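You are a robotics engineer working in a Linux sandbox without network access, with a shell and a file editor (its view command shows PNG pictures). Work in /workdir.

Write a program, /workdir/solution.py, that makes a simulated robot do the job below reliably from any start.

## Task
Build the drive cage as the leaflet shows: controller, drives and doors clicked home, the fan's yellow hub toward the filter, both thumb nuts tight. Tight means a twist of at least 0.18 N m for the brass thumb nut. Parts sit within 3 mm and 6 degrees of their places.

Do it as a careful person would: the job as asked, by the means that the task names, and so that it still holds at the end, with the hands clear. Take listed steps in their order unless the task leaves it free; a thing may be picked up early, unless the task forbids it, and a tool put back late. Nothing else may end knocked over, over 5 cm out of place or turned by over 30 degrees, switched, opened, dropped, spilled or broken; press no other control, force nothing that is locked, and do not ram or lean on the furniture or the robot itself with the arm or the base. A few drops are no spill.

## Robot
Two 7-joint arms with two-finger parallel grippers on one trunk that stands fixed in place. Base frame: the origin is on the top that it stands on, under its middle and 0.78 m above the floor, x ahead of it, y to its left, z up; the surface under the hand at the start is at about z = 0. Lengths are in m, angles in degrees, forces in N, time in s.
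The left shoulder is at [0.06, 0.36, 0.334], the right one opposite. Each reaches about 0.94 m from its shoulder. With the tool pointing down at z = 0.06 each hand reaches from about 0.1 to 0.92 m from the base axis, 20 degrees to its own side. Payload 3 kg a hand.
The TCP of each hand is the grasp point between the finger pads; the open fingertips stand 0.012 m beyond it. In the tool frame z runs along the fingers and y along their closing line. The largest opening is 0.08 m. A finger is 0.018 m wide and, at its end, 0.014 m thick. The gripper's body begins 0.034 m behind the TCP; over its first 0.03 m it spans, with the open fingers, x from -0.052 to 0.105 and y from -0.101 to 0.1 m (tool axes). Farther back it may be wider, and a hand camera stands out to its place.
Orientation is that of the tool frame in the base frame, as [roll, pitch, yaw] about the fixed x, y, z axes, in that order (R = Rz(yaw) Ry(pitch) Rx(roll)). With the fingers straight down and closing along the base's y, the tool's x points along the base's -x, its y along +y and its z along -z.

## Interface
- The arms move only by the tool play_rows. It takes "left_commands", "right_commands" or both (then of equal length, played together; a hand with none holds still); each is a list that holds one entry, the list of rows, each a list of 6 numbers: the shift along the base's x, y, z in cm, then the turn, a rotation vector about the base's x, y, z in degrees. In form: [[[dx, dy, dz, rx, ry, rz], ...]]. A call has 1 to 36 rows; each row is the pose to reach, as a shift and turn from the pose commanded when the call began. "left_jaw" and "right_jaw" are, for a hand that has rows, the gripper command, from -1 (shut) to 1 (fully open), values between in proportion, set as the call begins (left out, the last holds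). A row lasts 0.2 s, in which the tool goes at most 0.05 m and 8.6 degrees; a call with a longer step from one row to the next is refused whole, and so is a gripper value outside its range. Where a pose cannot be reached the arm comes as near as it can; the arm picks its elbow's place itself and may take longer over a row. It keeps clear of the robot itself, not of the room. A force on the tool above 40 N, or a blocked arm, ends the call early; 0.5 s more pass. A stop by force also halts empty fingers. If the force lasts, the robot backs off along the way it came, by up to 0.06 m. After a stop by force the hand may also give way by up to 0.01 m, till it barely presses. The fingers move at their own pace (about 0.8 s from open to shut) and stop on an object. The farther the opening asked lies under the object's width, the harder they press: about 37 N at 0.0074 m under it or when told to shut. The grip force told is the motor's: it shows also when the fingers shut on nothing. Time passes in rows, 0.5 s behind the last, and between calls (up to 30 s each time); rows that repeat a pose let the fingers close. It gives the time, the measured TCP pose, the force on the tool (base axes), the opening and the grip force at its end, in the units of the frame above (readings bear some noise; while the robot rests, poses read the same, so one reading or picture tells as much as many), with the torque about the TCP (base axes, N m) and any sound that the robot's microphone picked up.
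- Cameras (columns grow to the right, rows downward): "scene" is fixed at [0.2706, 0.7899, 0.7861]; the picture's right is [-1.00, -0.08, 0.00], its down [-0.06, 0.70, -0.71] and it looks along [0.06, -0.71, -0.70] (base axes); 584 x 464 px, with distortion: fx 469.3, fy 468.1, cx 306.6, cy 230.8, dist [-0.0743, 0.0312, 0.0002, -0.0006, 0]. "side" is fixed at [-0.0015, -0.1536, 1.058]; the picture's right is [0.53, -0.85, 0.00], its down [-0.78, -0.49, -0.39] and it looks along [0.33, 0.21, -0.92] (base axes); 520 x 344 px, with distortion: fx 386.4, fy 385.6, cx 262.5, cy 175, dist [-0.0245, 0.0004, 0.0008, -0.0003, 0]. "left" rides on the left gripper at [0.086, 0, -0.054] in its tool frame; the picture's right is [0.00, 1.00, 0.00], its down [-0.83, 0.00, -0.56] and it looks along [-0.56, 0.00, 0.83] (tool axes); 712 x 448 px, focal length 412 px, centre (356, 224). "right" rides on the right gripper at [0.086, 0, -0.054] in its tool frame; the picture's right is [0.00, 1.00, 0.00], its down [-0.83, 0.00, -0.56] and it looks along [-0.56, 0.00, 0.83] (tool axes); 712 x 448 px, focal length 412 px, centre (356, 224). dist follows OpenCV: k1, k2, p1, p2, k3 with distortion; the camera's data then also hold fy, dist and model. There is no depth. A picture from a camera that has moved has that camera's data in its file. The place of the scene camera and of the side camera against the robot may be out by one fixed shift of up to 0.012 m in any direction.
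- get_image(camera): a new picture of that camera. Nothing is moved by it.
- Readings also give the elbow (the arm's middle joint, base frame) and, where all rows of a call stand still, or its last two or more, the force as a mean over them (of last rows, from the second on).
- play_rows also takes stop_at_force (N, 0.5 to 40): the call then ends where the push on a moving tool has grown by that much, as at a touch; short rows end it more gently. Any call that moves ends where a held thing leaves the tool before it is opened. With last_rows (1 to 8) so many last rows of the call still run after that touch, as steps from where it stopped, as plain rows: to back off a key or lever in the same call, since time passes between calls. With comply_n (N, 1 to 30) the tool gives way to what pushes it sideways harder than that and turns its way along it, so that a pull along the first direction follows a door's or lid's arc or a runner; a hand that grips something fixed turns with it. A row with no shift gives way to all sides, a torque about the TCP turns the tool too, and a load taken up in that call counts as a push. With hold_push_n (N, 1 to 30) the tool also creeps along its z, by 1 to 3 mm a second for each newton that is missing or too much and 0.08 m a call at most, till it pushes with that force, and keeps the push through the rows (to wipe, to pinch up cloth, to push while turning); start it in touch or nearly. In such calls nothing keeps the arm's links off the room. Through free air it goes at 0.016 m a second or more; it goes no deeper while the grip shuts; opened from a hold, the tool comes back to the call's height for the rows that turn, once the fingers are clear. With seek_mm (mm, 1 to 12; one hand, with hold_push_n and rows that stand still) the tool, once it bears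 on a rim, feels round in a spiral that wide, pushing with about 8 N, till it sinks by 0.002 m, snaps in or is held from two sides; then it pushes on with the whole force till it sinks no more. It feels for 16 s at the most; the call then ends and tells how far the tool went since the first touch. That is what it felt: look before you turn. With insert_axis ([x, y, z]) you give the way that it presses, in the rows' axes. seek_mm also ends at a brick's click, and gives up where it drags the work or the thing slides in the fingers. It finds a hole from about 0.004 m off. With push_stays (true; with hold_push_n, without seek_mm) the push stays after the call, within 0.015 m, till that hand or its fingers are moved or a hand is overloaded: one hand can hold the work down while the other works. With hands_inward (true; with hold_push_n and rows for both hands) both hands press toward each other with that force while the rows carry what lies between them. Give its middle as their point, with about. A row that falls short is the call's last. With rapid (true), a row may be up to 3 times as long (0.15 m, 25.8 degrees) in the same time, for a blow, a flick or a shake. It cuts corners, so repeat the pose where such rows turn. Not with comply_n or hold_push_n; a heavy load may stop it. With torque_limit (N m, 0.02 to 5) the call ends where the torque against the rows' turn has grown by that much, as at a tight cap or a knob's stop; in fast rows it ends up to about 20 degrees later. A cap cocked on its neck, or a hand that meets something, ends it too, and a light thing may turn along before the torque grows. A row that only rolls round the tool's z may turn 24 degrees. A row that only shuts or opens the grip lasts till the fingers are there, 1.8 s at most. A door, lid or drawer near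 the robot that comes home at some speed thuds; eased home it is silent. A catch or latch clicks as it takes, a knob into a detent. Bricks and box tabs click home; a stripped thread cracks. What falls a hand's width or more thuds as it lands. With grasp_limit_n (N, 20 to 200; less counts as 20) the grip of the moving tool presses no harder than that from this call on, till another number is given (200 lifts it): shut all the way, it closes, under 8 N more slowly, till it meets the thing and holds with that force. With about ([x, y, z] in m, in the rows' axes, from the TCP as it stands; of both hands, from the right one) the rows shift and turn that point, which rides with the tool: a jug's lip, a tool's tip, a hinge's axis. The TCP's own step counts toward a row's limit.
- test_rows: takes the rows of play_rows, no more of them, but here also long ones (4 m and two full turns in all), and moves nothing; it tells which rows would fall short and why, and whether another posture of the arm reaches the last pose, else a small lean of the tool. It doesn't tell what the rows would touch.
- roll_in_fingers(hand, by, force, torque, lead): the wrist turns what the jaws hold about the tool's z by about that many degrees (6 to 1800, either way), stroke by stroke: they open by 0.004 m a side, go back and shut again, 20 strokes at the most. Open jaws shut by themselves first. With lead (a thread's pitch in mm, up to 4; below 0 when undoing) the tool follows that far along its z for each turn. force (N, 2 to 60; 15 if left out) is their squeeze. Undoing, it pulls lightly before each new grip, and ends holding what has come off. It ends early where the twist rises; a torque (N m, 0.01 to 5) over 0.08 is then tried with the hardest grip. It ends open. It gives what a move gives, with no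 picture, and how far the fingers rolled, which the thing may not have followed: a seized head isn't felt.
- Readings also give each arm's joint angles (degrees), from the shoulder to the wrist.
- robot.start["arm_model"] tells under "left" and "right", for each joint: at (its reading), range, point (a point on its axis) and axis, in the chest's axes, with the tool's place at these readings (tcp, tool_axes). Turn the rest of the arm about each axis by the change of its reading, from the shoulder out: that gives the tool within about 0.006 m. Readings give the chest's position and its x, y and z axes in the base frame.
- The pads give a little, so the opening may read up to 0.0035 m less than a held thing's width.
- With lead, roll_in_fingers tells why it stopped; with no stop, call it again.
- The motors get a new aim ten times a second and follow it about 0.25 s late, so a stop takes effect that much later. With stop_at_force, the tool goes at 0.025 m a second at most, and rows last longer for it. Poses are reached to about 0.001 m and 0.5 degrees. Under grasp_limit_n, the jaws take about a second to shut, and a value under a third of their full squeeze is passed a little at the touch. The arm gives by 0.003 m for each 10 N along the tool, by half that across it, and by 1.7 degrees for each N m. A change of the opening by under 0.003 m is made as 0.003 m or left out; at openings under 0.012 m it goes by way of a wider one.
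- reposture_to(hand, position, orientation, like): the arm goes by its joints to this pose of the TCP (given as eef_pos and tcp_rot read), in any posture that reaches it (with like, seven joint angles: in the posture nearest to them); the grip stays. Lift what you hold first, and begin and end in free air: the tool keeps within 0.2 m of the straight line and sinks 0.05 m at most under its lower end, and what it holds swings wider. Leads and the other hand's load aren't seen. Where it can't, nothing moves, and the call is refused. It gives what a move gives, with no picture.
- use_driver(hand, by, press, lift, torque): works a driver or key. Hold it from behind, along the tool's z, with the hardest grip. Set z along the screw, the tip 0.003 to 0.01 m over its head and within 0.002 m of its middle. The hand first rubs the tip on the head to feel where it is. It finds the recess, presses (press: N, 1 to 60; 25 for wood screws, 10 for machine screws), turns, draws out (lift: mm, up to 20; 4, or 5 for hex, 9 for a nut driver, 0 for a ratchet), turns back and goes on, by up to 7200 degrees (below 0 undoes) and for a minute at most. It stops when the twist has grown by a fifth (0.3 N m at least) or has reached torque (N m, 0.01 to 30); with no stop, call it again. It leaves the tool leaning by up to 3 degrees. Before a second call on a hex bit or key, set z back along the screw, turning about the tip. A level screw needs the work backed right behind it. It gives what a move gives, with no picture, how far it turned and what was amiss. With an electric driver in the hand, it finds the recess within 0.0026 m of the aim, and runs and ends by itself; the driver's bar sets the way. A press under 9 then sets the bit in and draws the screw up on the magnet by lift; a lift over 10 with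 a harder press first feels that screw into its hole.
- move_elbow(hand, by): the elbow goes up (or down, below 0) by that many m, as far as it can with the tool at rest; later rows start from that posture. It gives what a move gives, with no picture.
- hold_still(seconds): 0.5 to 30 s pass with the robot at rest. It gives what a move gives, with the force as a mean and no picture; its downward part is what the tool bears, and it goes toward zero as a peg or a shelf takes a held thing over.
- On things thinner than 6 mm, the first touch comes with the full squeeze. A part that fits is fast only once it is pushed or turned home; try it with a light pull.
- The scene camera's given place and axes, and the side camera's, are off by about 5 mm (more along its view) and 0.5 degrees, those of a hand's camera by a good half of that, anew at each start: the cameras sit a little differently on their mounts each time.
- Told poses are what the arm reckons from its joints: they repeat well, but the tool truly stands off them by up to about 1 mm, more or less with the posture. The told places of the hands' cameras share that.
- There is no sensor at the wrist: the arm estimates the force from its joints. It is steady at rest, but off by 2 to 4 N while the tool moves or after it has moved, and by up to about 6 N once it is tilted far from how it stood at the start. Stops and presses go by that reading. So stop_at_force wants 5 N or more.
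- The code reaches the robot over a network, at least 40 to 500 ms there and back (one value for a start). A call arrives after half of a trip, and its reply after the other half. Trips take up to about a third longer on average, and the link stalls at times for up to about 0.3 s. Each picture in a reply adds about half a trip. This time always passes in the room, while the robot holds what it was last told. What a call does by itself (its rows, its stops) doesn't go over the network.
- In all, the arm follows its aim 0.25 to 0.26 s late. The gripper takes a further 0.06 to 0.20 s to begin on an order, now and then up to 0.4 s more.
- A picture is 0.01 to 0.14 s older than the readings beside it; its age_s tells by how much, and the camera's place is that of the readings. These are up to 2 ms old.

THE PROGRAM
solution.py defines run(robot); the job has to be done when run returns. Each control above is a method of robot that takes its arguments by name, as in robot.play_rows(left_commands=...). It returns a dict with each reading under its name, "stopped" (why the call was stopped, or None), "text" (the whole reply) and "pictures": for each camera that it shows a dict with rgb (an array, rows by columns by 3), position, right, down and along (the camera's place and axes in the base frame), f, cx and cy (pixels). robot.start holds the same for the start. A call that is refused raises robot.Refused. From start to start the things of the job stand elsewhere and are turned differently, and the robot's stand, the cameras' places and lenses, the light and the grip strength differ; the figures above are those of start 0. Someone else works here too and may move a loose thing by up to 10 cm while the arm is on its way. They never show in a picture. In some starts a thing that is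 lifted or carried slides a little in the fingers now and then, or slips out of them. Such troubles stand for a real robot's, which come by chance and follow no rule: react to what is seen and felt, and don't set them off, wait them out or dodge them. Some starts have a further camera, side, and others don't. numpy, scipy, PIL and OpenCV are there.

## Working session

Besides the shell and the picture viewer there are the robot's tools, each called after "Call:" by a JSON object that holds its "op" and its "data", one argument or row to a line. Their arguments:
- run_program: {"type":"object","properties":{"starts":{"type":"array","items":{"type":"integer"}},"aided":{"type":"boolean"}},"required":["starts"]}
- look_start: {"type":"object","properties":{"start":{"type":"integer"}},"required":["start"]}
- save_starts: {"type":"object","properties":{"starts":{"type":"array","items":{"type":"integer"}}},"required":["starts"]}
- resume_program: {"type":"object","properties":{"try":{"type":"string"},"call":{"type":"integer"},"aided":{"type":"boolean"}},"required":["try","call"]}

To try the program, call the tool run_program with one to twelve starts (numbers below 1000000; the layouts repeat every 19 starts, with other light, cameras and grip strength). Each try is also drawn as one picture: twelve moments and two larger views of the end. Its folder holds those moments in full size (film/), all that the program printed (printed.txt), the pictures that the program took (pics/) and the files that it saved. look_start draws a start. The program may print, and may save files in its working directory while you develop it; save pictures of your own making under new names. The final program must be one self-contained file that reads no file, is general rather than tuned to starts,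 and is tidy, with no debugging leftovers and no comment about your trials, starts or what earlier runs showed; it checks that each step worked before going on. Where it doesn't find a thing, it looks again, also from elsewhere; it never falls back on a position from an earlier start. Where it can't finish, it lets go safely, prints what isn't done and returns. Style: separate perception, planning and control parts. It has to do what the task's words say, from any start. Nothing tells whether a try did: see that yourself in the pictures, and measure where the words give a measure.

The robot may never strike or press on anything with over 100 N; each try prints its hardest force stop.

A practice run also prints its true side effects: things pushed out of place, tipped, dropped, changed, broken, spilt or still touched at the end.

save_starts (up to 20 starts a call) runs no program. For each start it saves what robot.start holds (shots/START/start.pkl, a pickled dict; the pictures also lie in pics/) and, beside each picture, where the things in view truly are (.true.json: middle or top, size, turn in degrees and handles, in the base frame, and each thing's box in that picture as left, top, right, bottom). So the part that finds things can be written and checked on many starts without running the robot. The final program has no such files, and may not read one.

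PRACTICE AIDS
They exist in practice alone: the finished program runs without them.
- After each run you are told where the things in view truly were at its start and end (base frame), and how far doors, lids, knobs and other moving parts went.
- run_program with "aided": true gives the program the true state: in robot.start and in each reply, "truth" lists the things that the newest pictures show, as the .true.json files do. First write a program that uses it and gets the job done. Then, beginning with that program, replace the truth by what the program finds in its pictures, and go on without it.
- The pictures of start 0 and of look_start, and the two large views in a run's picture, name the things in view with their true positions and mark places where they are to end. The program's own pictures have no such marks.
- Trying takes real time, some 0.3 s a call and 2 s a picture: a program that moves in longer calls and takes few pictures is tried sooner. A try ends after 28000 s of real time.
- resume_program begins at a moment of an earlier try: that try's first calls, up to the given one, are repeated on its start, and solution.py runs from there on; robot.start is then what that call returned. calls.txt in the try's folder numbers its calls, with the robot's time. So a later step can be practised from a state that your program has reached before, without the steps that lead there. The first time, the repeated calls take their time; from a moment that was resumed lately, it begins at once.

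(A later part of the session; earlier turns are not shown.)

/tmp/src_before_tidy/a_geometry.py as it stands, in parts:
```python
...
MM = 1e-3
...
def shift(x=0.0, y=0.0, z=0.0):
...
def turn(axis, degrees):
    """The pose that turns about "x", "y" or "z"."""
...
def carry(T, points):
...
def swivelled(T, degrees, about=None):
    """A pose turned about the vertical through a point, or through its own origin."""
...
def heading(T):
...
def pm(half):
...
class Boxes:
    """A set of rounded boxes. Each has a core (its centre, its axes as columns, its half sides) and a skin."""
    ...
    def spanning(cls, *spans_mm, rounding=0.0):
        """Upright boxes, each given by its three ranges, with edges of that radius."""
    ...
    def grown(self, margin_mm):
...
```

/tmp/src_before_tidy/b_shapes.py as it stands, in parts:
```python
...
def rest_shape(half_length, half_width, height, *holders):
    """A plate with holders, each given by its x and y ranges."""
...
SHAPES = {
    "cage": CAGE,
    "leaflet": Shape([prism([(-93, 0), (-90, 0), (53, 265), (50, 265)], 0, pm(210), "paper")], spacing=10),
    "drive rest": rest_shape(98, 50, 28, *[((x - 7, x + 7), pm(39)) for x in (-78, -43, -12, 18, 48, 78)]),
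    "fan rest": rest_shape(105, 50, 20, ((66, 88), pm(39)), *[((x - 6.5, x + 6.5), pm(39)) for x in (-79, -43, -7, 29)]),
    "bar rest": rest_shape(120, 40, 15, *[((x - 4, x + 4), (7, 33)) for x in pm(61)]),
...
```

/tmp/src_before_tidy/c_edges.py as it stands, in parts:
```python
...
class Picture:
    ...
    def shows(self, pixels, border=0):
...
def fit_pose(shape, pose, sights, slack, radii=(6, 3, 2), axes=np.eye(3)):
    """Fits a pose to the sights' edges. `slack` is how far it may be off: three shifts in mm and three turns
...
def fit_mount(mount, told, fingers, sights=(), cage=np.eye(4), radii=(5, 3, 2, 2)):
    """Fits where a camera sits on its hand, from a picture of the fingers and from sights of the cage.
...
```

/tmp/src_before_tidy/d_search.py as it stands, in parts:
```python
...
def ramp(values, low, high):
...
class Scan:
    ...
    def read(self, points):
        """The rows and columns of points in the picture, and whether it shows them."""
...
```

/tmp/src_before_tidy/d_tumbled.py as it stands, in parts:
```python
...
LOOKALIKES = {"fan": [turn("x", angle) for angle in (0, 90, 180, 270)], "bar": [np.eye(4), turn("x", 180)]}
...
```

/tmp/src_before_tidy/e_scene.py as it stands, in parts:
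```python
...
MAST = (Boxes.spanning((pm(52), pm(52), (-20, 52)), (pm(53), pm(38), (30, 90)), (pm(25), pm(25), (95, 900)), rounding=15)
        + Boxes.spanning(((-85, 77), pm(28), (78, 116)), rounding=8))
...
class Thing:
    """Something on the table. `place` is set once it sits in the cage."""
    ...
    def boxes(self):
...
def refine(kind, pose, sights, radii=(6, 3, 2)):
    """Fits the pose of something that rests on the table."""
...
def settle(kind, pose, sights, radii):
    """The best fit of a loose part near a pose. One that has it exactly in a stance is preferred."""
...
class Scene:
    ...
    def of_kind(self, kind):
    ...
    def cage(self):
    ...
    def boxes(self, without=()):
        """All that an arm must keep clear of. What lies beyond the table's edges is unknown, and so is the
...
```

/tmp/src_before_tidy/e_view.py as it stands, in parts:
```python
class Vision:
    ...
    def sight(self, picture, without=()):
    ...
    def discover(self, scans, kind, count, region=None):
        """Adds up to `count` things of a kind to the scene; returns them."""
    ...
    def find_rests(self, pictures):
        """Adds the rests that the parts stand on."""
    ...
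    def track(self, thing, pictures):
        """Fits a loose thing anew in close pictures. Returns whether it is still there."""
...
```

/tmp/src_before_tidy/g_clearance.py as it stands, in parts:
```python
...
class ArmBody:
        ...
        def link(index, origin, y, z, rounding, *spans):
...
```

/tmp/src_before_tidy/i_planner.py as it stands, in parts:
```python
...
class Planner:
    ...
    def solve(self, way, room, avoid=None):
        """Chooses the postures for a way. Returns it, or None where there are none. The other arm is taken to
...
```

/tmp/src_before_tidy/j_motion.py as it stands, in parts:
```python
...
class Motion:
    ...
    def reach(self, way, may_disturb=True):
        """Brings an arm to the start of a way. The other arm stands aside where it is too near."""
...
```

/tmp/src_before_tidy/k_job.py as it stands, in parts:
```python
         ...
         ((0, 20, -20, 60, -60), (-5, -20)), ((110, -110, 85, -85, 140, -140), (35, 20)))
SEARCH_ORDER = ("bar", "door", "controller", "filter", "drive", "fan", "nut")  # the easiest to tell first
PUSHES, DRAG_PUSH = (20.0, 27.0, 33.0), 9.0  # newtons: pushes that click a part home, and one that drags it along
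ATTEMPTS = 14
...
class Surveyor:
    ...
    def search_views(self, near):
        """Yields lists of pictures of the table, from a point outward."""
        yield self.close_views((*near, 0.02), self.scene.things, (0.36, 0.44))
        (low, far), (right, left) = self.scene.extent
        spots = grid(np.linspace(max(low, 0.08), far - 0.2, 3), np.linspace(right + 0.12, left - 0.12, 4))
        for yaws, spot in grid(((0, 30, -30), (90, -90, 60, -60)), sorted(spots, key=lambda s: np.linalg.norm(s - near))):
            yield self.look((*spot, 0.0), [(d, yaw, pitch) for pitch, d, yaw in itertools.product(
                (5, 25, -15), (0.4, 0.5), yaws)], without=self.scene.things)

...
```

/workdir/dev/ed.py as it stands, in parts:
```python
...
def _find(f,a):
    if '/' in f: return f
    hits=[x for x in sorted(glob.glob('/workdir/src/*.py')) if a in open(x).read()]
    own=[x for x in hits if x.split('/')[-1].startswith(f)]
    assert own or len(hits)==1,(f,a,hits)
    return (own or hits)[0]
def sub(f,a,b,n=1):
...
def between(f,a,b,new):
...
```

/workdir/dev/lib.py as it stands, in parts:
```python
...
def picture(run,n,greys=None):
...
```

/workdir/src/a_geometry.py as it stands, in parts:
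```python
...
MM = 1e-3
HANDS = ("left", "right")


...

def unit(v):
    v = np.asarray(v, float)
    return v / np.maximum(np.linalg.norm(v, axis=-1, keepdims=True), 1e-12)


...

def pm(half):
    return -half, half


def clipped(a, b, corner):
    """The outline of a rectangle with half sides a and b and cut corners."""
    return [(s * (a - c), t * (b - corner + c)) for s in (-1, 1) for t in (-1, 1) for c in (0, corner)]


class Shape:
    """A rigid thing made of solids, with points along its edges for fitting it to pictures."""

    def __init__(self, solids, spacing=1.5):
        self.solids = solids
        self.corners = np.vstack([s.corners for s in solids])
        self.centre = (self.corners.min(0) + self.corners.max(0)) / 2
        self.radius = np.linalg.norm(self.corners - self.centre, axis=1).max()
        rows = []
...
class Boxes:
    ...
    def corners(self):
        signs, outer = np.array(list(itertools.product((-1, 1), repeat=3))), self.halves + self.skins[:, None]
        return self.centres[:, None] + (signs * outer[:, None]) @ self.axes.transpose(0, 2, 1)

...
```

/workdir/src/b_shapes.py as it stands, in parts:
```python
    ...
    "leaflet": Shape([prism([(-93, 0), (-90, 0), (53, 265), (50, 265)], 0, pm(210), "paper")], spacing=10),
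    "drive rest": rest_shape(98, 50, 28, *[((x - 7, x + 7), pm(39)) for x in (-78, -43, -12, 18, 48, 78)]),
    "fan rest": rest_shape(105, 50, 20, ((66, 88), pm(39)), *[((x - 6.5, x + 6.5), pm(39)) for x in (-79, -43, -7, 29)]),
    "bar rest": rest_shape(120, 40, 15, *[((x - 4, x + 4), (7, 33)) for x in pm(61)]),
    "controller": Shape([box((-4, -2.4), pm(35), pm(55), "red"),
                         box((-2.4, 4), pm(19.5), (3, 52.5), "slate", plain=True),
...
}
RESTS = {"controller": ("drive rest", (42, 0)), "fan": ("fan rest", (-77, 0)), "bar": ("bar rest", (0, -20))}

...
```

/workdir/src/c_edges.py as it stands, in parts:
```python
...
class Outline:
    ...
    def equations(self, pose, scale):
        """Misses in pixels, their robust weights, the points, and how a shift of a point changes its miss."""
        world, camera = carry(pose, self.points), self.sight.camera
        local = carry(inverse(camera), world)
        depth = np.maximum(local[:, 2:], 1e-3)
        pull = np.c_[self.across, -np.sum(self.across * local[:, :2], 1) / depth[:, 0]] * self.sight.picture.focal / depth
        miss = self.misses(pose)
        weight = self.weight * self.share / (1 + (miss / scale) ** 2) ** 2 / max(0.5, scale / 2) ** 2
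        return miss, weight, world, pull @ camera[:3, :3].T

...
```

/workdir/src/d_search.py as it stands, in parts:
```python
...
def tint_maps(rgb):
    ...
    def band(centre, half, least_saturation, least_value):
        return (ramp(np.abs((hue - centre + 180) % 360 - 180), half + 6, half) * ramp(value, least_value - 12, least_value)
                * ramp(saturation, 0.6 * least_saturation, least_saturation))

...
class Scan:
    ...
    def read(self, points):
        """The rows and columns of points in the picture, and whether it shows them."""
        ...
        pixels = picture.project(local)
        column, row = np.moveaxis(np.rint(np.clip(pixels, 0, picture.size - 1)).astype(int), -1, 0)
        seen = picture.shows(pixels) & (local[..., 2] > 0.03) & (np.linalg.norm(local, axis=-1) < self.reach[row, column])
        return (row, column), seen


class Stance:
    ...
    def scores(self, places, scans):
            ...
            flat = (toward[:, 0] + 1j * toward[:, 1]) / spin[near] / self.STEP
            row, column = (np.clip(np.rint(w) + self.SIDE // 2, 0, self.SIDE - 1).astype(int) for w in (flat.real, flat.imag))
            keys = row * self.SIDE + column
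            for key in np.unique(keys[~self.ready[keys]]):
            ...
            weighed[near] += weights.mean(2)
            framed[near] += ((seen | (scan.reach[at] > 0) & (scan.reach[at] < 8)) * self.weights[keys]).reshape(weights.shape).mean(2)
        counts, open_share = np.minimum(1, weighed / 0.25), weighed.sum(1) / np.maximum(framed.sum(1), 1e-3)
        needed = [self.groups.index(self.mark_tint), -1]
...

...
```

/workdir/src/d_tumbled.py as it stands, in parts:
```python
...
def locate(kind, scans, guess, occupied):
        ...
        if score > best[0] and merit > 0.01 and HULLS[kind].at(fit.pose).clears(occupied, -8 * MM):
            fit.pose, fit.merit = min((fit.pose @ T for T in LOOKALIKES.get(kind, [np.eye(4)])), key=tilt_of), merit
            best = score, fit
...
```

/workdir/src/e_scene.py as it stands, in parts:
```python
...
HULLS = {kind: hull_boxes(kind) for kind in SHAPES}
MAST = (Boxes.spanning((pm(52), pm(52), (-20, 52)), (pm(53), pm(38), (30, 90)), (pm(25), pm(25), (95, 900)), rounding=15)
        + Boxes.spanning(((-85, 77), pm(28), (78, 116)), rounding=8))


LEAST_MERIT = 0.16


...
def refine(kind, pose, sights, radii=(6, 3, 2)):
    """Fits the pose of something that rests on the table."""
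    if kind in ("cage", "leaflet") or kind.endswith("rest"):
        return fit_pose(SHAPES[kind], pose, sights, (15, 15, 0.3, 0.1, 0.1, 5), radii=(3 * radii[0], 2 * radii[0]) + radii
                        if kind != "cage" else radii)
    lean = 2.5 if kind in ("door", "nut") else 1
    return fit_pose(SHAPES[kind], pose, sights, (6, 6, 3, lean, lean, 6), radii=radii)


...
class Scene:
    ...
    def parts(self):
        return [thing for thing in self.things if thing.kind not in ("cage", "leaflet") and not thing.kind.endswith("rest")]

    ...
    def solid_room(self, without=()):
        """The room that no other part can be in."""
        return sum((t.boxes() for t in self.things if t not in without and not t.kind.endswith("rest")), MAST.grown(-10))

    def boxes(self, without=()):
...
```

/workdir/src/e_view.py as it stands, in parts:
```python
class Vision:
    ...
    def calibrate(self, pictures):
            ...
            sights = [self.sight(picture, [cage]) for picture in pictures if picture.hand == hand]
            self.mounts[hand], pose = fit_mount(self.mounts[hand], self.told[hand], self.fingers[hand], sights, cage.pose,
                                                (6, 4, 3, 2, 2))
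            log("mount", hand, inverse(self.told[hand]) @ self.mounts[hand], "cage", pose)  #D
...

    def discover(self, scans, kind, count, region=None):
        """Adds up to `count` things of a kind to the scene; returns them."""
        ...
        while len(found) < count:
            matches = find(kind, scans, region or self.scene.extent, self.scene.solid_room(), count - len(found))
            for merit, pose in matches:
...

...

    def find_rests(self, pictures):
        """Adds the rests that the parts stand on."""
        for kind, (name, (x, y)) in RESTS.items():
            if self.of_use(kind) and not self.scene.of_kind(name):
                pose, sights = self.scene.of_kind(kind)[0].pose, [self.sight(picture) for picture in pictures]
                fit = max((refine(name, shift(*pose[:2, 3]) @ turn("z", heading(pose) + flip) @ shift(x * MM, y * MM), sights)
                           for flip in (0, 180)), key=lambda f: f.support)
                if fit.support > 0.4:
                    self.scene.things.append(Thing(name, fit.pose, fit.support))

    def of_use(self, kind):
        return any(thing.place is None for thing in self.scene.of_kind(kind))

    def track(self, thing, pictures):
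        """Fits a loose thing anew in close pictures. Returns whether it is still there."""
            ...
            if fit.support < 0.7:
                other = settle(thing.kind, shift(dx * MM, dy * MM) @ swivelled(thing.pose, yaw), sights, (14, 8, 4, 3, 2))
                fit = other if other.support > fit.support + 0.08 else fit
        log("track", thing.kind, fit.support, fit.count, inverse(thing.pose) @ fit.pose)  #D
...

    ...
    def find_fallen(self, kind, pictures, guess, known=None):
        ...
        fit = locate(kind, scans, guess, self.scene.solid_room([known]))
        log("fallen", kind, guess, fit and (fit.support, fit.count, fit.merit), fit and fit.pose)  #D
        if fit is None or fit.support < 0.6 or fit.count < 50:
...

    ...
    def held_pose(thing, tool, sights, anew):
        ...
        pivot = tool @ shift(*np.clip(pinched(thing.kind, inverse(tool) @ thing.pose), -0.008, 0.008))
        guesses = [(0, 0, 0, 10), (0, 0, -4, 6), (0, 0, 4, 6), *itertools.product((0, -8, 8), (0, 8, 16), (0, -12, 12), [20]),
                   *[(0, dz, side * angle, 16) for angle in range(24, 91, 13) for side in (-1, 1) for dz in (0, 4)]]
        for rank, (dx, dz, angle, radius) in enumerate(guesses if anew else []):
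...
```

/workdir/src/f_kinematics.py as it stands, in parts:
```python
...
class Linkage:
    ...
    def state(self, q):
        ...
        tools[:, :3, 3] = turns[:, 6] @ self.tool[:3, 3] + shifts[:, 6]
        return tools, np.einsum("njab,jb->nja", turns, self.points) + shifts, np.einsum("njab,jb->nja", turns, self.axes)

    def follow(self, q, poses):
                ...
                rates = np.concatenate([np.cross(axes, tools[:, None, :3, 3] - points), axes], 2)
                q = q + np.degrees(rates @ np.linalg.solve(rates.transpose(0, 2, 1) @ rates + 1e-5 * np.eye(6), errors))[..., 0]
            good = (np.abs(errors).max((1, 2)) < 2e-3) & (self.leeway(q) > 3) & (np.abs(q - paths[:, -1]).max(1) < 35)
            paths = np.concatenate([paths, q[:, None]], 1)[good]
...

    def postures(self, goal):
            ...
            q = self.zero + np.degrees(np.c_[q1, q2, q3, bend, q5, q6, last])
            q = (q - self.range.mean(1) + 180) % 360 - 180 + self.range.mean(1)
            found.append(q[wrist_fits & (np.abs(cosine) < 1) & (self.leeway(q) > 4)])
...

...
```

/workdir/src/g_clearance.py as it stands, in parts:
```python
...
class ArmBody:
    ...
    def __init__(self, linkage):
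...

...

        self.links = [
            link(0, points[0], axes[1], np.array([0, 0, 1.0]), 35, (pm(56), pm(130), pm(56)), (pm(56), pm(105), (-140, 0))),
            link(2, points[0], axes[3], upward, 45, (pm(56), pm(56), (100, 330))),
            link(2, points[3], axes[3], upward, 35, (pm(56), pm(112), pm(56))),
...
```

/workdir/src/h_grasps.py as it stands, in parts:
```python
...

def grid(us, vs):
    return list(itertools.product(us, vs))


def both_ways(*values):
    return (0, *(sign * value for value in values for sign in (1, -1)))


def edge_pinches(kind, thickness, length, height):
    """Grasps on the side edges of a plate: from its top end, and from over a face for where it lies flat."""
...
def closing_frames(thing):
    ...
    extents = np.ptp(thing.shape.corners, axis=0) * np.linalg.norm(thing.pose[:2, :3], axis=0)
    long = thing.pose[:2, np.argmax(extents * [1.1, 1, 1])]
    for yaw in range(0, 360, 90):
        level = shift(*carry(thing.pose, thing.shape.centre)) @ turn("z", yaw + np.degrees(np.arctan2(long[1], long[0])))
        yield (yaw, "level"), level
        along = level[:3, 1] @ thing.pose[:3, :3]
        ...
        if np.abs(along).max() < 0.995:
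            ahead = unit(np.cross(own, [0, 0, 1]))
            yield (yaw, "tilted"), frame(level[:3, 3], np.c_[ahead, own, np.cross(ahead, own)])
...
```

```bash
cd /workdir && cat > /tmp/tidy1.py <<'E'
exec(open('/workdir/dev/ed.py').read())
sub('b_','''    "drive rest": rest_shape(98, 50, 28, *[((x - 7, x + 7), pm(39)) for x in (-78, -43, -12, 18, 48, 78)]),
    "fan rest": rest_shape(105, 50, 20, ((66, 88), pm(39)), *[((x - 6.5, x + 6.5), pm(39)) for x in (-79, -43, -7, 29)]),
''','''    "drive rest": rest_shape(98, 50, 28, *[((x - 7, x + 7), pm(39)) for x in (-78, -43, -12, 18, 48, 78)]),
    "fan rest": rest_shape(105, 50, 20, ((66, 88), pm(39)),
                           *[((x - 6.5, x + 6.5), pm(39)) for x in (-79, -43, -7, 29)]),
''')
sub('c_','''        pull = np.c_[self.across, -np.sum(self.across * local[:, :2], 1) / depth[:, 0]] * self.sight.picture.focal / depth
''','''        pull = np.c_[self.across, -np.sum(self.across * local[:, :2], 1) / depth[:, 0]]
        pull *= self.sight.picture.focal / depth
''')
sub('d_search','''        return (ramp(np.abs((hue - centre + 180) % 360 - 180), half + 6, half) * ramp(value, least_value - 12, least_value)
                * ramp(saturation, 0.6 * least_saturation, least_saturation))''','''        return (ramp(np.abs(wrapped(hue - centre)), half + 6, half) * ramp(value, least_value - 12, least_value)
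                * ramp(saturation, 0.6 * least_saturation, least_saturation))''')
sub('d_search','''        seen = picture.shows(pixels) & (local[..., 2] > 0.03) & (np.linalg.norm(local, axis=-1) < self.reach[row, column])
        return (row, column), seen''','''        unhidden = np.linalg.norm(local, axis=-1) < self.reach[row, column]
        return (row, column), picture.shows(pixels) & (local[..., 2] > 0.03) & unhidden''')
sub('d_search','''            row, column = (np.clip(np.rint(w) + self.SIDE // 2, 0, self.SIDE - 1).astype(int) for w in (flat.real, flat.imag))
''','''            row, column = np.clip(np.rint([flat.real, flat.imag]) + self.SIDE // 2, 0, self.SIDE - 1).astype(int)
''')
sub('d_search','''            framed[near] += ((seen | (scan.reach[at] > 0) & (scan.reach[at] < 8)) * self.weights[keys]).reshape(weights.shape).mean(2)
''','''            covered = (scan.reach[at] > 0) & (scan.reach[at] < 8)
            framed[near] += ((seen | covered) * self.weights[keys]).reshape(weights.shape).mean(2)
''')
sub('e_scene','''MAST = (Boxes.spanning((pm(52), pm(52), (-20, 52)), (pm(53), pm(38), (30, 90)), (pm(25), pm(25), (95, 900)), rounding=15)
        + Boxes.spanning(((-85, 77), pm(28), (78, 116)), rounding=8))


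LEAST_MERIT = 0.16
''','''MAST = (Boxes.spanning((pm(52), pm(52), (-20, 52)), (pm(53), pm(38), (30, 90)), (pm(25), pm(25), (95, 900)),
                       rounding=15)
        + Boxes.spanning(((-85, 77), pm(28), (78, 116)), rounding=8))
LEAST_MERIT = 0.16  # a match that is borne out by less than this is no find
''')
sub('e_scene','''    if kind in ("cage", "leaflet") or kind.endswith("rest"):
        return fit_pose(SHAPES[kind], pose, sights, (15, 15, 0.3, 0.1, 0.1, 5), radii=(3 * radii[0], 2 * radii[0]) + radii
                        if kind != "cage" else radii)
''','''    if kind not in PARTS:
        wider = () if kind == "cage" else (3 * radii[0], 2 * radii[0])
        return fit_pose(SHAPES[kind], pose, sights, (15, 15, 0.3, 0.1, 0.1, 5), radii=wider + radii)
''')
sub('e_scene','''if thing.kind not in ("cage", "leaflet") and not thing.kind.endswith("rest")]''','''if thing.kind in PARTS]''')
sub('e_scene','''        return sum((t.boxes() for t in self.things if t not in without and not t.kind.endswith("rest")), MAST.grown(-10))
''','''        solid = [thing for thing in self.things if thing not in without and not thing.kind.endswith("rest")]
        return sum((thing.boxes() for thing in solid), MAST.grown(-10))
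''')
sub('b_','''RESTS = {''','''PARTS = ("bar", "door", "controller", "filter", "drive", "fan", "nut")  # the easiest to tell first
RESTS = {''')
sub('k_','''SEARCH_ORDER = ("bar", "door", "controller", "filter", "drive", "fan", "nut")  # the easiest to tell first
''','')
s=open('/workdir/src/k_job.py').read().replace('SEARCH_ORDER','PARTS'); open('/workdir/src/k_job.py','w').write(s)
sub('e_view','''            self.mounts[hand], pose = fit_mount(self.mounts[hand], self.told[hand], self.fingers[hand], sights, cage.pose,
                                                (6, 4, 3, 2, 2))''','''            self.mounts[hand], pose = fit_mount(self.mounts[hand], self.told[hand], self.fingers[hand], sights,
                                                cage.pose, (6, 4, 3, 2, 2))''')
sub('e_view','def discover(self, scans, kind, count, region=None):','def discover(self, scans, kind, count):')
sub('e_view','region or self.scene.extent','self.scene.extent')
between('e_view','    def find_rests(self','    def track(self','''    def find_rests(self, pictures):
        """Adds the rests that the parts stand on."""
        for kind, (name, (x, y)) in RESTS.items():
            pose, sights = self.scene.of_kind(kind)[0].pose, [self.sight(picture) for picture in pictures]
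            guesses = [shift(*pose[:2, 3]) @ turn("z", heading(pose) + flip) @ shift(x * MM, y * MM)
                       for flip in (0, 180)]
            fit = max((refine(name, guess, sights) for guess in guesses), key=lambda f: f.support)
            if fit.support > 0.4:
                self.scene.things.append(Thing(name, fit.pose, fit.support))

''')
sub('e_view','''                other = settle(thing.kind, shift(dx * MM, dy * MM) @ swivelled(thing.pose, yaw), sights, (14, 8, 4, 3, 2))
''','''                guess = shift(dx * MM, dy * MM) @ swivelled(thing.pose, yaw)
                other = settle(thing.kind, guess, sights, (14, 8, 4, 3, 2))
''')
sub('e_view','''        guesses = [(0, 0, 0, 10), (0, 0, -4, 6), (0, 0, 4, 6), *itertools.product((0, -8, 8), (0, 8, 16), (0, -12, 12), [20]),
''','''        guesses = [(0, 0, 0, 10), (0, 0, -4, 6), (0, 0, 4, 6), *grid((0, -8, 8), (0, 8, 16), (0, -12, 12), [20]),
''')
sub('e_view','(fit.support, fit.count, fit.merit)','(fit.support, fit.count)')
sub('d_tumbled','''fit.pose, fit.merit = min((fit.pose @ T for T in LOOKALIKES.get(kind, [np.eye(4)])), key=tilt_of), merit''','''fit.pose = min((fit.pose @ T for T in LOOKALIKES.get(kind, [np.eye(4)])), key=tilt_of)''')
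sub('f_','''        return tools, np.einsum("njab,jb->nja", turns, self.points) + shifts, np.einsum("njab,jb->nja", turns, self.axes)
''','''        points, axes = (np.einsum("njab,jb->nja", turns, vectors) for vectors in (self.points, self.axes))
        return tools, points + shifts, axes
''')
sub('f_','''                q = q + np.degrees(rates @ np.linalg.solve(rates.transpose(0, 2, 1) @ rates + 1e-5 * np.eye(6), errors))[..., 0]
''','''                damped = rates.transpose(0, 2, 1) @ rates + 1e-5 * np.eye(6)
                q = q + np.degrees(rates @ np.linalg.solve(damped, errors))[..., 0]
''')
sub('f_','q = (q - self.range.mean(1) + 180) % 360 - 180 + self.range.mean(1)','q = wrapped(q - self.range.mean(1)) + self.range.mean(1)')
sub('g_','''            link(0, points[0], axes[1], np.array([0, 0, 1.0]), 35, (pm(56), pm(130), pm(56)), (pm(56), pm(105), (-140, 0))),
''','''            link(0, points[0], axes[1], UP, 35, (pm(56), pm(130), pm(56)), (pm(56), pm(105), (-140, 0))),
''')
sub('a_','''HANDS = ("left", "right")
''','''UP = np.array([0.0, 0.0, 1.0])
HANDS = ("left", "right")
''')
sub('a_','''def unit(v):''','''def pm(half):
    return -half, half


def both_ways(*values):
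    return (0, *(sign * value for value in values for sign in (1, -1)))


def grid(*axes):
    return list(itertools.product(*axes))


def wrapped(degrees):
    return (degrees + 180) % 360 - 180


def unit(v):''')
sub('a_','''def pm(half):
    return -half, half


def clipped''','def clipped')
sub('h_','''def grid(us, vs):
    return list(itertools.product(us, vs))


def both_ways(*values):
    return (0, *(sign * value for value in values for sign in (1, -1)))


''','')
import glob,re
for f in glob.glob('/workdir/src/*.py'):
    s=open(f).read()
    if 'a_geo' not in f: s=s.replace('list(itertools.product((-1, 1), repeat=3))','grid(*[pm(1)] * 3)')
    s=re.sub(r'list\(itertools\.product\((np\.linspace\(-8, 8, 7\), \[0\], np\.linspace\(-6, 10\.5, 12\)|xs, ys, zs)\)\)',r'grid(\1)',s)
    s=re.sub(r'(in|,) itertools\.product\((?![^\n]*repeat=)',r'\1 grid(',s)
    open(f,'w').write(s)
sub('h_','''    long = thing.pose[:2, np.argmax(extents * [1.1, 1, 1])]
    for yaw in range(0, 360, 90):
        level = shift(*carry(thing.pose, thing.shape.centre)) @ turn("z", yaw + np.degrees(np.arctan2(long[1], long[0])))
''','''    x, y = thing.pose[:2, np.argmax(extents * [1.1, 1, 1])]
    for yaw in range(0, 360, 90):
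        level = shift(*carry(thing.pose, thing.shape.centre)) @ turn("z", yaw + np.degrees(np.arctan2(y, x)))
''')
sub('h_','np.cross(own, [0, 0, 1])','np.cross(own, UP)')
E
python3 /tmp/tidy1.py && grep -n '.\{121,\}' src/*.py | grep -v '#D' | cut -c1-175; grep -n -A1 "grid(.*,$\|grid($\|itertools.product" src/*.py | cut -c1-170; sed -i 's/SEARCH_ORDER/PARTS/g' dev/*.py
```

```text
src/i_planner.py:244:        if not hand.at(trace(lifted, top)).clears(others, 2 * MM) and gear.at(trace(lifted, aslant)).clears(others, 2 * MM):
src/i_planner.py:292:            home = thing.pose @ shift(*np.array(PRESS_POINTS[thing.kind]) * MM) @ shift(z=FINGERTIP) @ turn("z", yaw) @ DOWN
src/i_planner.py:321:        grasps = [g for g in (grasps_of(thing.kind) if grasps is None else grasps) if lean_of(thing.pose @ g.hold) < MOST_LEAN]
src/i_planner.py:371:            options = [(*option, thing) for thing in things if not (thing.set_down and aim == "elsewhere" and limit < np.inf)
src/i_planner.py:373:                           thing, self.arms, rough_grasps(thing) if aim == "elsewhere" or thing.kind == "nut" else None)]
src/i_planner.py:394:        tilt, fall = tilt_of(thing.pose), 15 * MM if aim == "elsewhere" and thing.kind not in ("door", "nut") else 2 * MM
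src/i_planner.py:398:            poses = sorted((pose for pose in poses if tilt_of(pose) < limit and (aim != "elsewhere" or stays("nut", pose))),
src/i_planner.py:407:                                      and hand.at(pose @ grasp.hold).bottom() > -fall), 1 if thing.kind == "nut" else None))
src/i_planner.py:417:        points = np.array(grid(np.arange(max(near, 0.15), far - 0.08, 0.03), np.arange(right + 0.08, left - 0.08, 0.03)))
src/i_planner.py:423:            if gaps[index] > thing.shape.radius / 2 + 0.02 and all(np.linalg.norm(points[index] - s) > 0.07 for s in spots):
src/i_planner.py:471:            if hull.at(trace(np.eye(4), step)).clears(others, now - MM) and np.all((end > low + 0.08) & (end < high - 0.08)):
src/i_planner.py:472:                shifts.append((hull.at(down @ step).clearance(others, far=0.1) + 0.05 * min(np.linalg.norm(end), 0.45), step))
src/i_planner.py:484:        tools = [turn("z", yaw) @ turn("y", lean) @ DOWN for yaw, lean in grid(range(0, 360, 15), (*both_ways(21, 27), 45))]
src/i_planner.py:503:                if way := self.handiest([Way(arm, poses, hand, [(hand.at(trace(*poses)), room)]) for arm in self.arms], None):
src/j_motion.py:41:        self.mount = inverse(self.tool) @ frame(start["pictures"][hand]["position"], camera_axes(start["pictures"][hand]))
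src/j_motion.py:105:            rows = [np.r_[(p[:3, 3] - start[:3, 3]) * 100, np.degrees(rotation_vector(p[:3, :3] @ start[:3, :3].T))].tolist()
src/j_motion.py:145:        reply = self.call("roll_in_fingers", hand=arm.hand, by=float(degrees), force=15, torque=NUT_TWIST, lead=NUT_LEAD)
src/j_motion.py:156:        gripped, reply = arm.gap > 0.015, self.call("play_rows", torque_limit=torque, **{f"{arm.hand}_commands": [rows]})
src/k_job.py:51:            middle, [(d, arm.side * yaw + more, 20) for more, d in grid((0, -15, 15), (0.3, 0.35))], [arm], [scene.cage])]
src/k_job.py:111:                                           itertools.product((35, 22), (0, 25, -25, 45, -45), (0.26, 0.34))], without=[thing])
src/k_job.py:164:        for yaws, spot in grid(((0, 30, -30), (90, -90, 60, -60)), sorted(spots, key=lambda s: np.linalg.norm(s - near))):
src/k_job.py:179:            if kind != "cage" and (spot := stray_spot(kind, vision.strays(pictures), scene.extent, examined)) is not None:
src/k_job.py:394:        if not motion.move(arm, way.poses[0], guard=TOUCH + 6) or not motion.move(arm, way.poses[1], step=0.015, guard=TOUCH):
src/k_job.py:400:            miss = np.linalg.norm(carry(thing.pose, thing.shape.corners) - carry(hover, thing.shape.corners), axis=1).max()
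src/a_geometry.py:37:    return list(itertools.product(*axes))
src/a_geometry.py-38-
--
src/a_geometry.py:241:        signs, outer = np.array(list(itertools.product((-1, 1), repeat=3))), self.halves + self.skins[:, None]
src/a_geometry.py-242-        return self.centres[:, None] + (signs * outer[:, None]) @ self.axes.transpose(0, 2, 1)
--
src/c_edges.py:205:    starts = itertools.product(np.array([0, -4, 4]) * MM, np.array([0, -4, 4]) * MM, np.arange(-12, 13, 4) * MM)
src/c_edges.py-206-    return max((fit_mount(told @ shift(*start), told, fingers, radii=(18, 10, 5, 2))[0] for start in starts), key=merit)
--
src/e_view.py:155:        guesses = [(0, 0, 0, 10), (0, 0, -4, 6), (0, 0, 4, 6), *grid((0, -8, 8), (0, 8, 16), (0, -12, 12), [20]),
src/e_view.py-156-                   *[(0, dz, side * angle, 16) for angle in range(24, 91, 13) for side in (-1, 1) for dz in (0, 4)]]
--
src/f_kinematics.py:75:        for wrist_side, shoulder_side in itertools.product((-1, 1), repeat=2):
src/f_kinematics.py-76-            q5, q6, wrist_fits = self.two_turns(4, 5, seen_from_wrist, seen_from_forearm, wrist_side)
--
src/h_grasps.py:59:            + pinches(kind, "y", pm(35), patch, grid(middle + np.array(both_ways(*np.arange(0.7, 15, 0.7))), [height]),
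src/h_grasps.py-60-                      both_ways(66, 75)[1:], (10,), 0.6, least=0.02))
--
src/h_grasps.py:80:        return pinches(kind, "y", (-34.3, -2.3), (pm(4), (-0.9, 14.4)), grid([0, *range(-12, 13)], range(7, 19)),
src/h_grasps.py-81-                       both_ways(15, 70, 80, 100, 115), (10, 6))
--
src/h_grasps.py:92:    for eye in itertools.product((-1, 1), repeat=3):
src/h_grasps.py-93-        aims = random.uniform(shape.corners.min(0), shape.corners.max(0), (1500, 3))
--
src/h_grasps.py:143:    for (name, base), lean, along in grid(closing_frames(thing), both_ways(10, 20, 34, 46),
src/h_grasps.py-144-                                                       both_ways(0.12, 0.3, 0.5, 0.7)):
--
src/i_planner.py:487:        touches = sorted((shift(*point) @ tool for point, tool in grid(points, tools)),
src/i_planner.py-488-                         key=lambda touch: 15 * np.linalg.norm(touch[:2, 3] - middle[:2]) + lean_of(touch) / 50)
--
src/k_job.py:111:                                           itertools.product((35, 22), (0, 25, -25, 45, -45), (0.26, 0.34))], without=[thing])
src/k_job.py-112-            if pictures and self.vision.faces_right_way(thing, pictures[-1:]):
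--
src/k_job.py:127:            pictures = pictures + self.look(target, [(d, yaw, pitch) for pitch, d, yaw in grid(
src/k_job.py-128-                (25, 10), (0.24, 0.3), yaws)], without=self.scene.things)
--
src/k_job.py:165:            yield self.look((*spot, 0.0), [(d, yaw, pitch) for pitch, d, yaw in grid(
src/k_job.py-166-                (5, 25, -15), (0.4, 0.5), yaws)], without=self.scene.things)
```

```bash
cd /workdir && grep -v "hand nut" /tmp/h1.txt | cut -c1-200 | head -80; ps aux | grep -c "sim"; wc -l src/*.py; grep -n '.\{121,\}' src/*.py | grep -v '#D' | cut -c1-60
```

```text
1:0 OK | cpu 47 robot 1070 calls 439 pics 154 picks 21 drops 0 {}
2:0 OK | cpu 88 robot 1110 calls 464 pics 158 picks 23 drops 0 {}
6
   290 src/a_geometry.py
   112 src/b_shapes.py
   239 src/c_edges.py
   224 src/d_search.py
   132 src/d_tumbled.py
   220 src/e_scene.py
   164 src/e_view.py
   110 src/f_kinematics.py
    64 src/g_clearance.py
   173 src/h_grasps.py
   505 src/i_planner.py
   255 src/j_motion.py
   527 src/k_job.py
  3015 total
src/i_planner.py:244:        if not hand.at(trace(lifted, to
src/i_planner.py:292:            home = thing.pose @ shift(*
src/i_planner.py:321:        grasps = [g for g in (grasps_of
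src/i_planner.py:371:            options = [(*option, thing)
src/i_planner.py:373:                           thing, self.
src/i_planner.py:394:        tilt, fall = tilt_of(thing.pose
src/i_planner.py:398:            poses = sorted((pose for po
src/i_planner.py:407:                                      a
src/i_planner.py:417:        points = np.array(grid(np.arang
src/i_planner.py:423:            if gaps[index] > thing.shap
src/i_planner.py:471:            if hull.at(trace(np.eye(4),
src/i_planner.py:472:                shifts.append((hull.at(
src/i_planner.py:484:        tools = [turn("z", yaw) @ turn(
src/i_planner.py:503:                if way := self.handiest
src/j_motion.py:41:        self.mount = inverse(self.tool) @
src/j_motion.py:105:            rows = [np.r_[(p[:3, 3] - st
src/j_motion.py:145:        reply = self.call("roll_in_finge
src/j_motion.py:156:        gripped, reply = arm.gap > 0.015
src/k_job.py:51:            middle, [(d, arm.side * yaw + mo
src/k_job.py:111:                                           
src/k_job.py:164:        for yaws, spot in grid(((0, 30, -30
src/k_job.py:179:            if kind != "cage" and (spot := 
src/k_job.py:394:        if not motion.move(arm, way.poses[0
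src/k_job.py:400:            miss = np.linalg.norm(carry(thi
```

```bash
cd /workdir && cat dev/build.py dev/ed.py dev/par.sh && cat src/a_geometry.py
```

```text
import glob,sys,re
# usage: build.py [final] [extra files appended]
s=''.join(open(f).read() for f in sorted(glob.glob('/workdir/src/*.py')))
if 'final' in sys.argv: s=''.join(l for l in s.splitlines(True) if not l.rstrip().endswith('#D'))
else: s+=''.join('\n\n'+open(f).read() for f in ['/workdir/dev/debug.py']+sys.argv[1:])
compile(s,'solution.py','exec'); open('/workdir/solution.py','w').write(s); print(len(s.splitlines()),'lines')
import glob
def _find(f,a):
    if '/' in f: return f
    hits=[x for x in sorted(glob.glob('/workdir/src/*.py')) if a in open(x).read()]
    own=[x for x in hits if x.split('/')[-1].startswith(f)]
    assert own or len(hits)==1,(f,a,hits)
    return (own or hits)[0]
def sub(f,a,b,n=1):
    f=_find(f,a); s=open(f).read(); assert a in s,(f,a); open(f,'w').write(s.replace(a,b,n))
def between(f,a,b,new):
    f=_find(f,a); s=open(f).read(); i=s.index(a); j=s.index(b,i+1) if b else len(s); open(f,'w').write(s[:i]+new+s[j:])
#!/bin/bash
# par.sh case...: the harness on two cores
export OMP_NUM_THREADS=1
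printf '%s\n' "$@" | xargs -P 2 -n 1 timeout ${TO:-500} python3 /workdir/dev/sim.py
"""Builds the drive cage: controller, drives, fan, filter, doors, lock bar and thumb nuts.

The file has four parts: geometry and the shapes of the parts, perception (the hand cameras and
model fitting), planning (kinematics, clearance, grasps) and control (motions and the job itself).
Lengths are in metres and angles in degrees, except that shapes are written in millimetres.
"""
import copy
import functools
import heapq
import itertools
import time

import cv2
import numpy as np
from scipy import ndimage
from scipy.spatial import ConvexHull
from scipy.spatial.transform import Rotation

MM = 1e-3
UP = np.array([0.0, 0.0, 1.0])
HANDS = ("left", "right")


# ======================================================================================
# Geometry
# ======================================================================================

def pm(half):
    return -half, half


def both_ways(*values):
    return (0, *(sign * value for value in values for sign in (1, -1)))


def grid(*axes):
    return list(itertools.product(*axes))


def wrapped(degrees):
    return (degrees + 180) % 360 - 180


def unit(v):
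    v = np.asarray(v, float)
    return v / np.maximum(np.linalg.norm(v, axis=-1, keepdims=True), 1e-12)


def shift(x=0.0, y=0.0, z=0.0):
    T = np.eye(4)
    T[:3, 3] = x, y, z
    return T


def turn(axis, degrees):
    """The pose that turns about "x", "y" or "z"."""
    i, j = {"x": (1, 2), "y": (2, 0), "z": (0, 1)}[axis]
    c, s = np.cos(np.radians(degrees)), np.sin(np.radians(degrees))
    T = np.eye(4)
    T[i, i], T[i, j], T[j, i], T[j, j] = c, -s, s, c
    return T


def frame(position, rotation):
    T = np.eye(4)
    T[:3, :3], T[:3, 3] = rotation, position
    return T


def inverse(T):
    return frame(-T[:3, :3].T @ T[:3, 3], T[:3, :3].T)


def carry(T, points):
    return np.asarray(points) @ T[:3, :3].T + T[:3, 3]


def twist(step):
    """The pose for a shift and a rotation vector (radians)."""
    return frame(step[:3], cv2.Rodrigues(np.array(step[3:6], float))[0])


def rotation_vector(R):
    return Rotation.from_matrix(R).as_rotvec()


def gap_between(A, B):
    """How far two poses are apart: metres and degrees."""
    cosine = (np.trace(A[:3, :3].T @ B[:3, :3]) - 1) / 2
    return np.linalg.norm(A[:3, 3] - B[:3, 3]), np.degrees(np.arccos(np.clip(cosine, -1, 1)))


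def blend(A, B, shares):
    """Poses on the straight way from A to B."""
    spin = rotation_vector(B[:3, :3] @ A[:3, :3].T)
    return [frame(A[:3, 3] + s * (B[:3, 3] - A[:3, 3]), cv2.Rodrigues(s * spin)[0] @ A[:3, :3])
            for s in shares]


def swivelled(T, degrees, about=None):
    """A pose turned about the vertical through a point, or through its own origin."""
    pivot = shift(*(T[:3, 3] if about is None else about))
    return pivot @ turn("z", degrees) @ inverse(pivot) @ T


def tilt_of(T):
    return np.degrees(np.arccos(np.clip(T[2, 2], -1, 1)))


def heading(T):
    return np.degrees(np.arctan2(T[1, 0], T[0, 0]))


class Solid:
    """A convex body of one colour. `bevel` is the radius of its edges; `plain` edges are not fitted."""

    def __init__(self, corners_mm, colour, bevel=0.0, plain=False):
        self.corners = np.array(corners_mm, float) * MM
        self.colour, self.bevel, self.plain = colour, bevel * MM, plain
        hull = ConvexHull(self.corners)
        planes = np.unique(np.round(hull.equations, 7) + 0.0, axis=0)
        self.normals, self.offsets = planes[:, :3], -planes[:, 3]
        self.centre = (self.corners.min(0) + self.corners.max(0)) / 2
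        self.radius = np.linalg.norm(self.corners - self.centre, axis=1).max()
        on = np.abs(self.corners @ self.normals.T - self.offsets) < 1e-6
        self.edges = []
        for a, b in itertools.combinations(range(len(planes)), 2):
            ends = self.corners[on[:, a] & on[:, b]]
            if len(ends) == 2:
                self.edges.append((ends[0], ends[1], a, b))


def box(xs, ys, zs, colour, **more):
    return Solid(grid(xs, ys, zs), colour, **more)


def prism(outline, axis, span, colour, **more):
    """An outline in the two other axes, drawn out along axis 0, 1 or 2."""
    return Solid([np.insert(np.array(p, float), axis, w) for p in outline for w in span], colour, **more)


def disc(centre, radius, axis, span, colour, sides=16, **more):
    angles = np.arange(sides) * 2 * np.pi / sides
    reach = radius * 2 / (1 + np.cos(np.pi / sides))
    return prism(np.array(centre) + reach * np.c_[np.cos(angles), np.sin(angles)], axis, span, colour, **more)


def clipped(a, b, corner):
    """The outline of a rectangle with half sides a and b and cut corners."""
    return [(s * (a - c), t * (b - corner + c)) for s in (-1, 1) for t in (-1, 1) for c in (0, corner)]


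class Shape:
    """A rigid thing made of solids, with points along its edges for fitting it to pictures."""

    def __init__(self, solids, spacing=1.5):
        self.solids = solids
        self.corners = np.vstack([s.corners for s in solids])
        self.centre = (self.corners.min(0) + self.corners.max(0)) / 2
        self.radius = np.linalg.norm(self.corners - self.centre, axis=1).max()
        rows = []
        for index, solid in enumerate(solids):
            for start, end, a, b in ([] if solid.plain else solid.edges):
                length = np.linalg.norm(end - start)
                usable = length - 2 * solid.bevel
                if usable < 0.6 * MM:
                    continue
                count = max(1, int(usable / (spacing * MM)))
                for share in (solid.bevel + usable * (np.arange(count) + 0.5) / count) / length:
                    rows.append(np.r_[start + share * (end - start), (end - start) / length,
                                      solid.normals[a], solid.normals[b], solid.bevel, index, a, b])
        rows = np.array(rows).reshape(-1, 16)
        self.points, self.tangents = rows[:, 0:3], rows[:, 3:6]
        self.side_a, self.side_b = rows[:, 6:9], rows[:, 9:12]
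        self.bevels, self.owners, self.faces = rows[:, 12], rows[:, 13].astype(int), rows[:, 14:].astype(int)

    def cast(self, origin, rays):
        """For unit rays from one point: distance, solid (-1 for none) and normal of the first hit."""
        depth, which, normal = np.full(len(rays), np.inf), np.full(len(rays), -1), np.zeros((len(rays), 3))
        for index, solid in enumerate(self.solids):
            to_centre = solid.centre - origin
            near = np.flatnonzero(to_centre @ to_centre - (rays @ to_centre) ** 2 <= solid.radius ** 2)
            if not len(near):
                continue
            slope = rays[near] @ solid.normals.T
            slope[slope == 0] = 1e-12
            reach = (solid.offsets - solid.normals @ origin) / slope
            entries = np.where(slope < 0, reach, -np.inf)
            face, entry = entries.argmax(1), entries.max(1)
            hit = (entry < np.where(slope > 0, reach, np.inf).min(1)) & (entry > 0) & (entry < depth[near])
            depth[near[hit]], which[near[hit]], normal[near[hit]] = entry[hit], index, solid.normals[face[hit]]
        return depth, which, normal


class Boxes:
    """A set of rounded boxes. Each has a core (its centre, its axes as columns, its half sides) and a skin."""

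    def __init__(self, centres, axes, halves, skins):
        self.centres, self.axes = centres.reshape(-1, 3), axes.reshape(-1, 3, 3)
        self.halves, self.skins = halves.reshape(-1, 3), skins

    def __len__(self):
        return len(self.skins)

    def __add__(self, other):
        return Boxes(np.concatenate([self.centres, other.centres]), np.concatenate([self.axes, other.axes]),
                     np.concatenate([self.halves, other.halves]), np.concatenate([self.skins, other.skins]))

    @classmethod
    def spanning(cls, *spans_mm, rounding=0.0):
        """Upright boxes, each given by its three ranges, with edges of that radius."""
        spans = np.array(spans_mm, float).reshape(-1, 3, 2) * MM
        return cls(spans.mean(2), np.tile(np.eye(3), (len(spans), 1, 1)), np.ptp(spans, axis=2) / 2 - rounding * MM,
                   np.full(len(spans), rounding * MM))

    @classmethod
    def dots(cls, points):
        return cls.spanning(*np.stack([points, points], -1) / MM)

    @classmethod
    def around(cls, shape):
        """A box around each solid of a shape, but for those that lie within an earlier one."""
        spans = [np.c_[s.corners.min(0), s.corners.max(0)] / MM for s in shape.solids]
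        return cls.spanning(*[span for index, span in enumerate(spans)
                              if not any(np.all((span - other) * [-1, 1] < 0.2) for other in spans[:index])])

    def grown(self, margin_mm):
        return Boxes(self.centres, self.axes, self.halves, self.skins + margin_mm * MM)

    def pick(self, which):
        return Boxes(self.centres[which], self.axes[which], self.halves[which], self.skins[which])

    def at(self, poses):
        """The set placed at one pose, or one copy at each of many."""
        poses = np.reshape(poses, (-1, 4, 4))
        centres = np.einsum("nab,mb->nma", poses[:, :3, :3], self.centres) + poses[:, None, :3, 3]
        return Boxes(centres, poses[:, None, :3, :3] @ self.axes, np.tile(self.halves, (len(poses), 1)),
                     np.tile(self.skins, len(poses)))

    def corners(self):
        signs, outer = np.array(list(itertools.product((-1, 1), repeat=3))), self.halves + self.skins[:, None]
        return self.centres[:, None] + (signs * outer[:, None]) @ self.axes.transpose(0, 2, 1)

    def bounds(self):
        """The lowest and the highest x, y and z of each box."""
        reach = np.einsum("nab,nb->na", np.abs(self.axes), self.halves) + self.skins[:, None]
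        return self.centres - reach, self.centres + reach

    def bottom(self):
        return self.bounds()[0][:, 2].min()

    def nearest(self, points):
        """For each box the point of its core that is nearest to its own one of the points."""
        local = np.clip(np.einsum("na,nab->nb", points - self.centres, self.axes), -self.halves, self.halves)
        return self.centres + np.einsum("nab,nb->na", self.axes, local)

    def clearances(self, other, far=0.03):
        """For each box the gap to the nearest of `other`: at most `far`, and below zero where they overlap."""
        (low, high), (other_low, other_high) = self.bounds(), other.bounds()
        close = np.ones((len(self), len(other)), bool)
        for axis in range(3):
            close &= (low[:, axis, None] - far < other_high[:, axis]) & (high[:, axis, None] + far > other_low[:, axis])
        pairs, result = np.argwhere(close), np.full(len(self), far, float)
        for first in range(0, len(pairs), 5000):
            i, j = pairs[first:first + 5000].T
            np.minimum.at(result, i, self.pick(i).gaps_to(other.pick(j)))
        return result

    def gaps_to(self, other):
        """The gap between each box and its own one of the other set, by separating axes."""
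        own = self.centres
        for _ in range(3):
            across = other.nearest(own)
            own = self.nearest(across)
        a, b = self.axes.transpose(0, 2, 1), other.axes.transpose(0, 2, 1)
        normals = unit(np.concatenate([a, b, np.cross(a[:, :, None], b[:, None]).reshape(-1, 9, 3),
                                       (across - own)[:, None]], 1))
        gaps = (np.abs(normals @ (other.centres - self.centres)[..., None])
                - np.abs(normals @ self.axes) @ self.halves[..., None]
                - np.abs(normals @ other.axes) @ other.halves[..., None])[..., 0]
        return np.where(np.sum(normals ** 2, 2) > 0.5, gaps, -1).max(1) - self.skins - other.skins

    def clearance(self, other, far=0.03):
        return self.clearances(other, far).min(initial=far)

    def clears(self, other, margin=0.0):
        return self.clearance(other, far=max(margin, 0.0) + 1e-6) > margin


NO_BOXES = Boxes.spanning()
```

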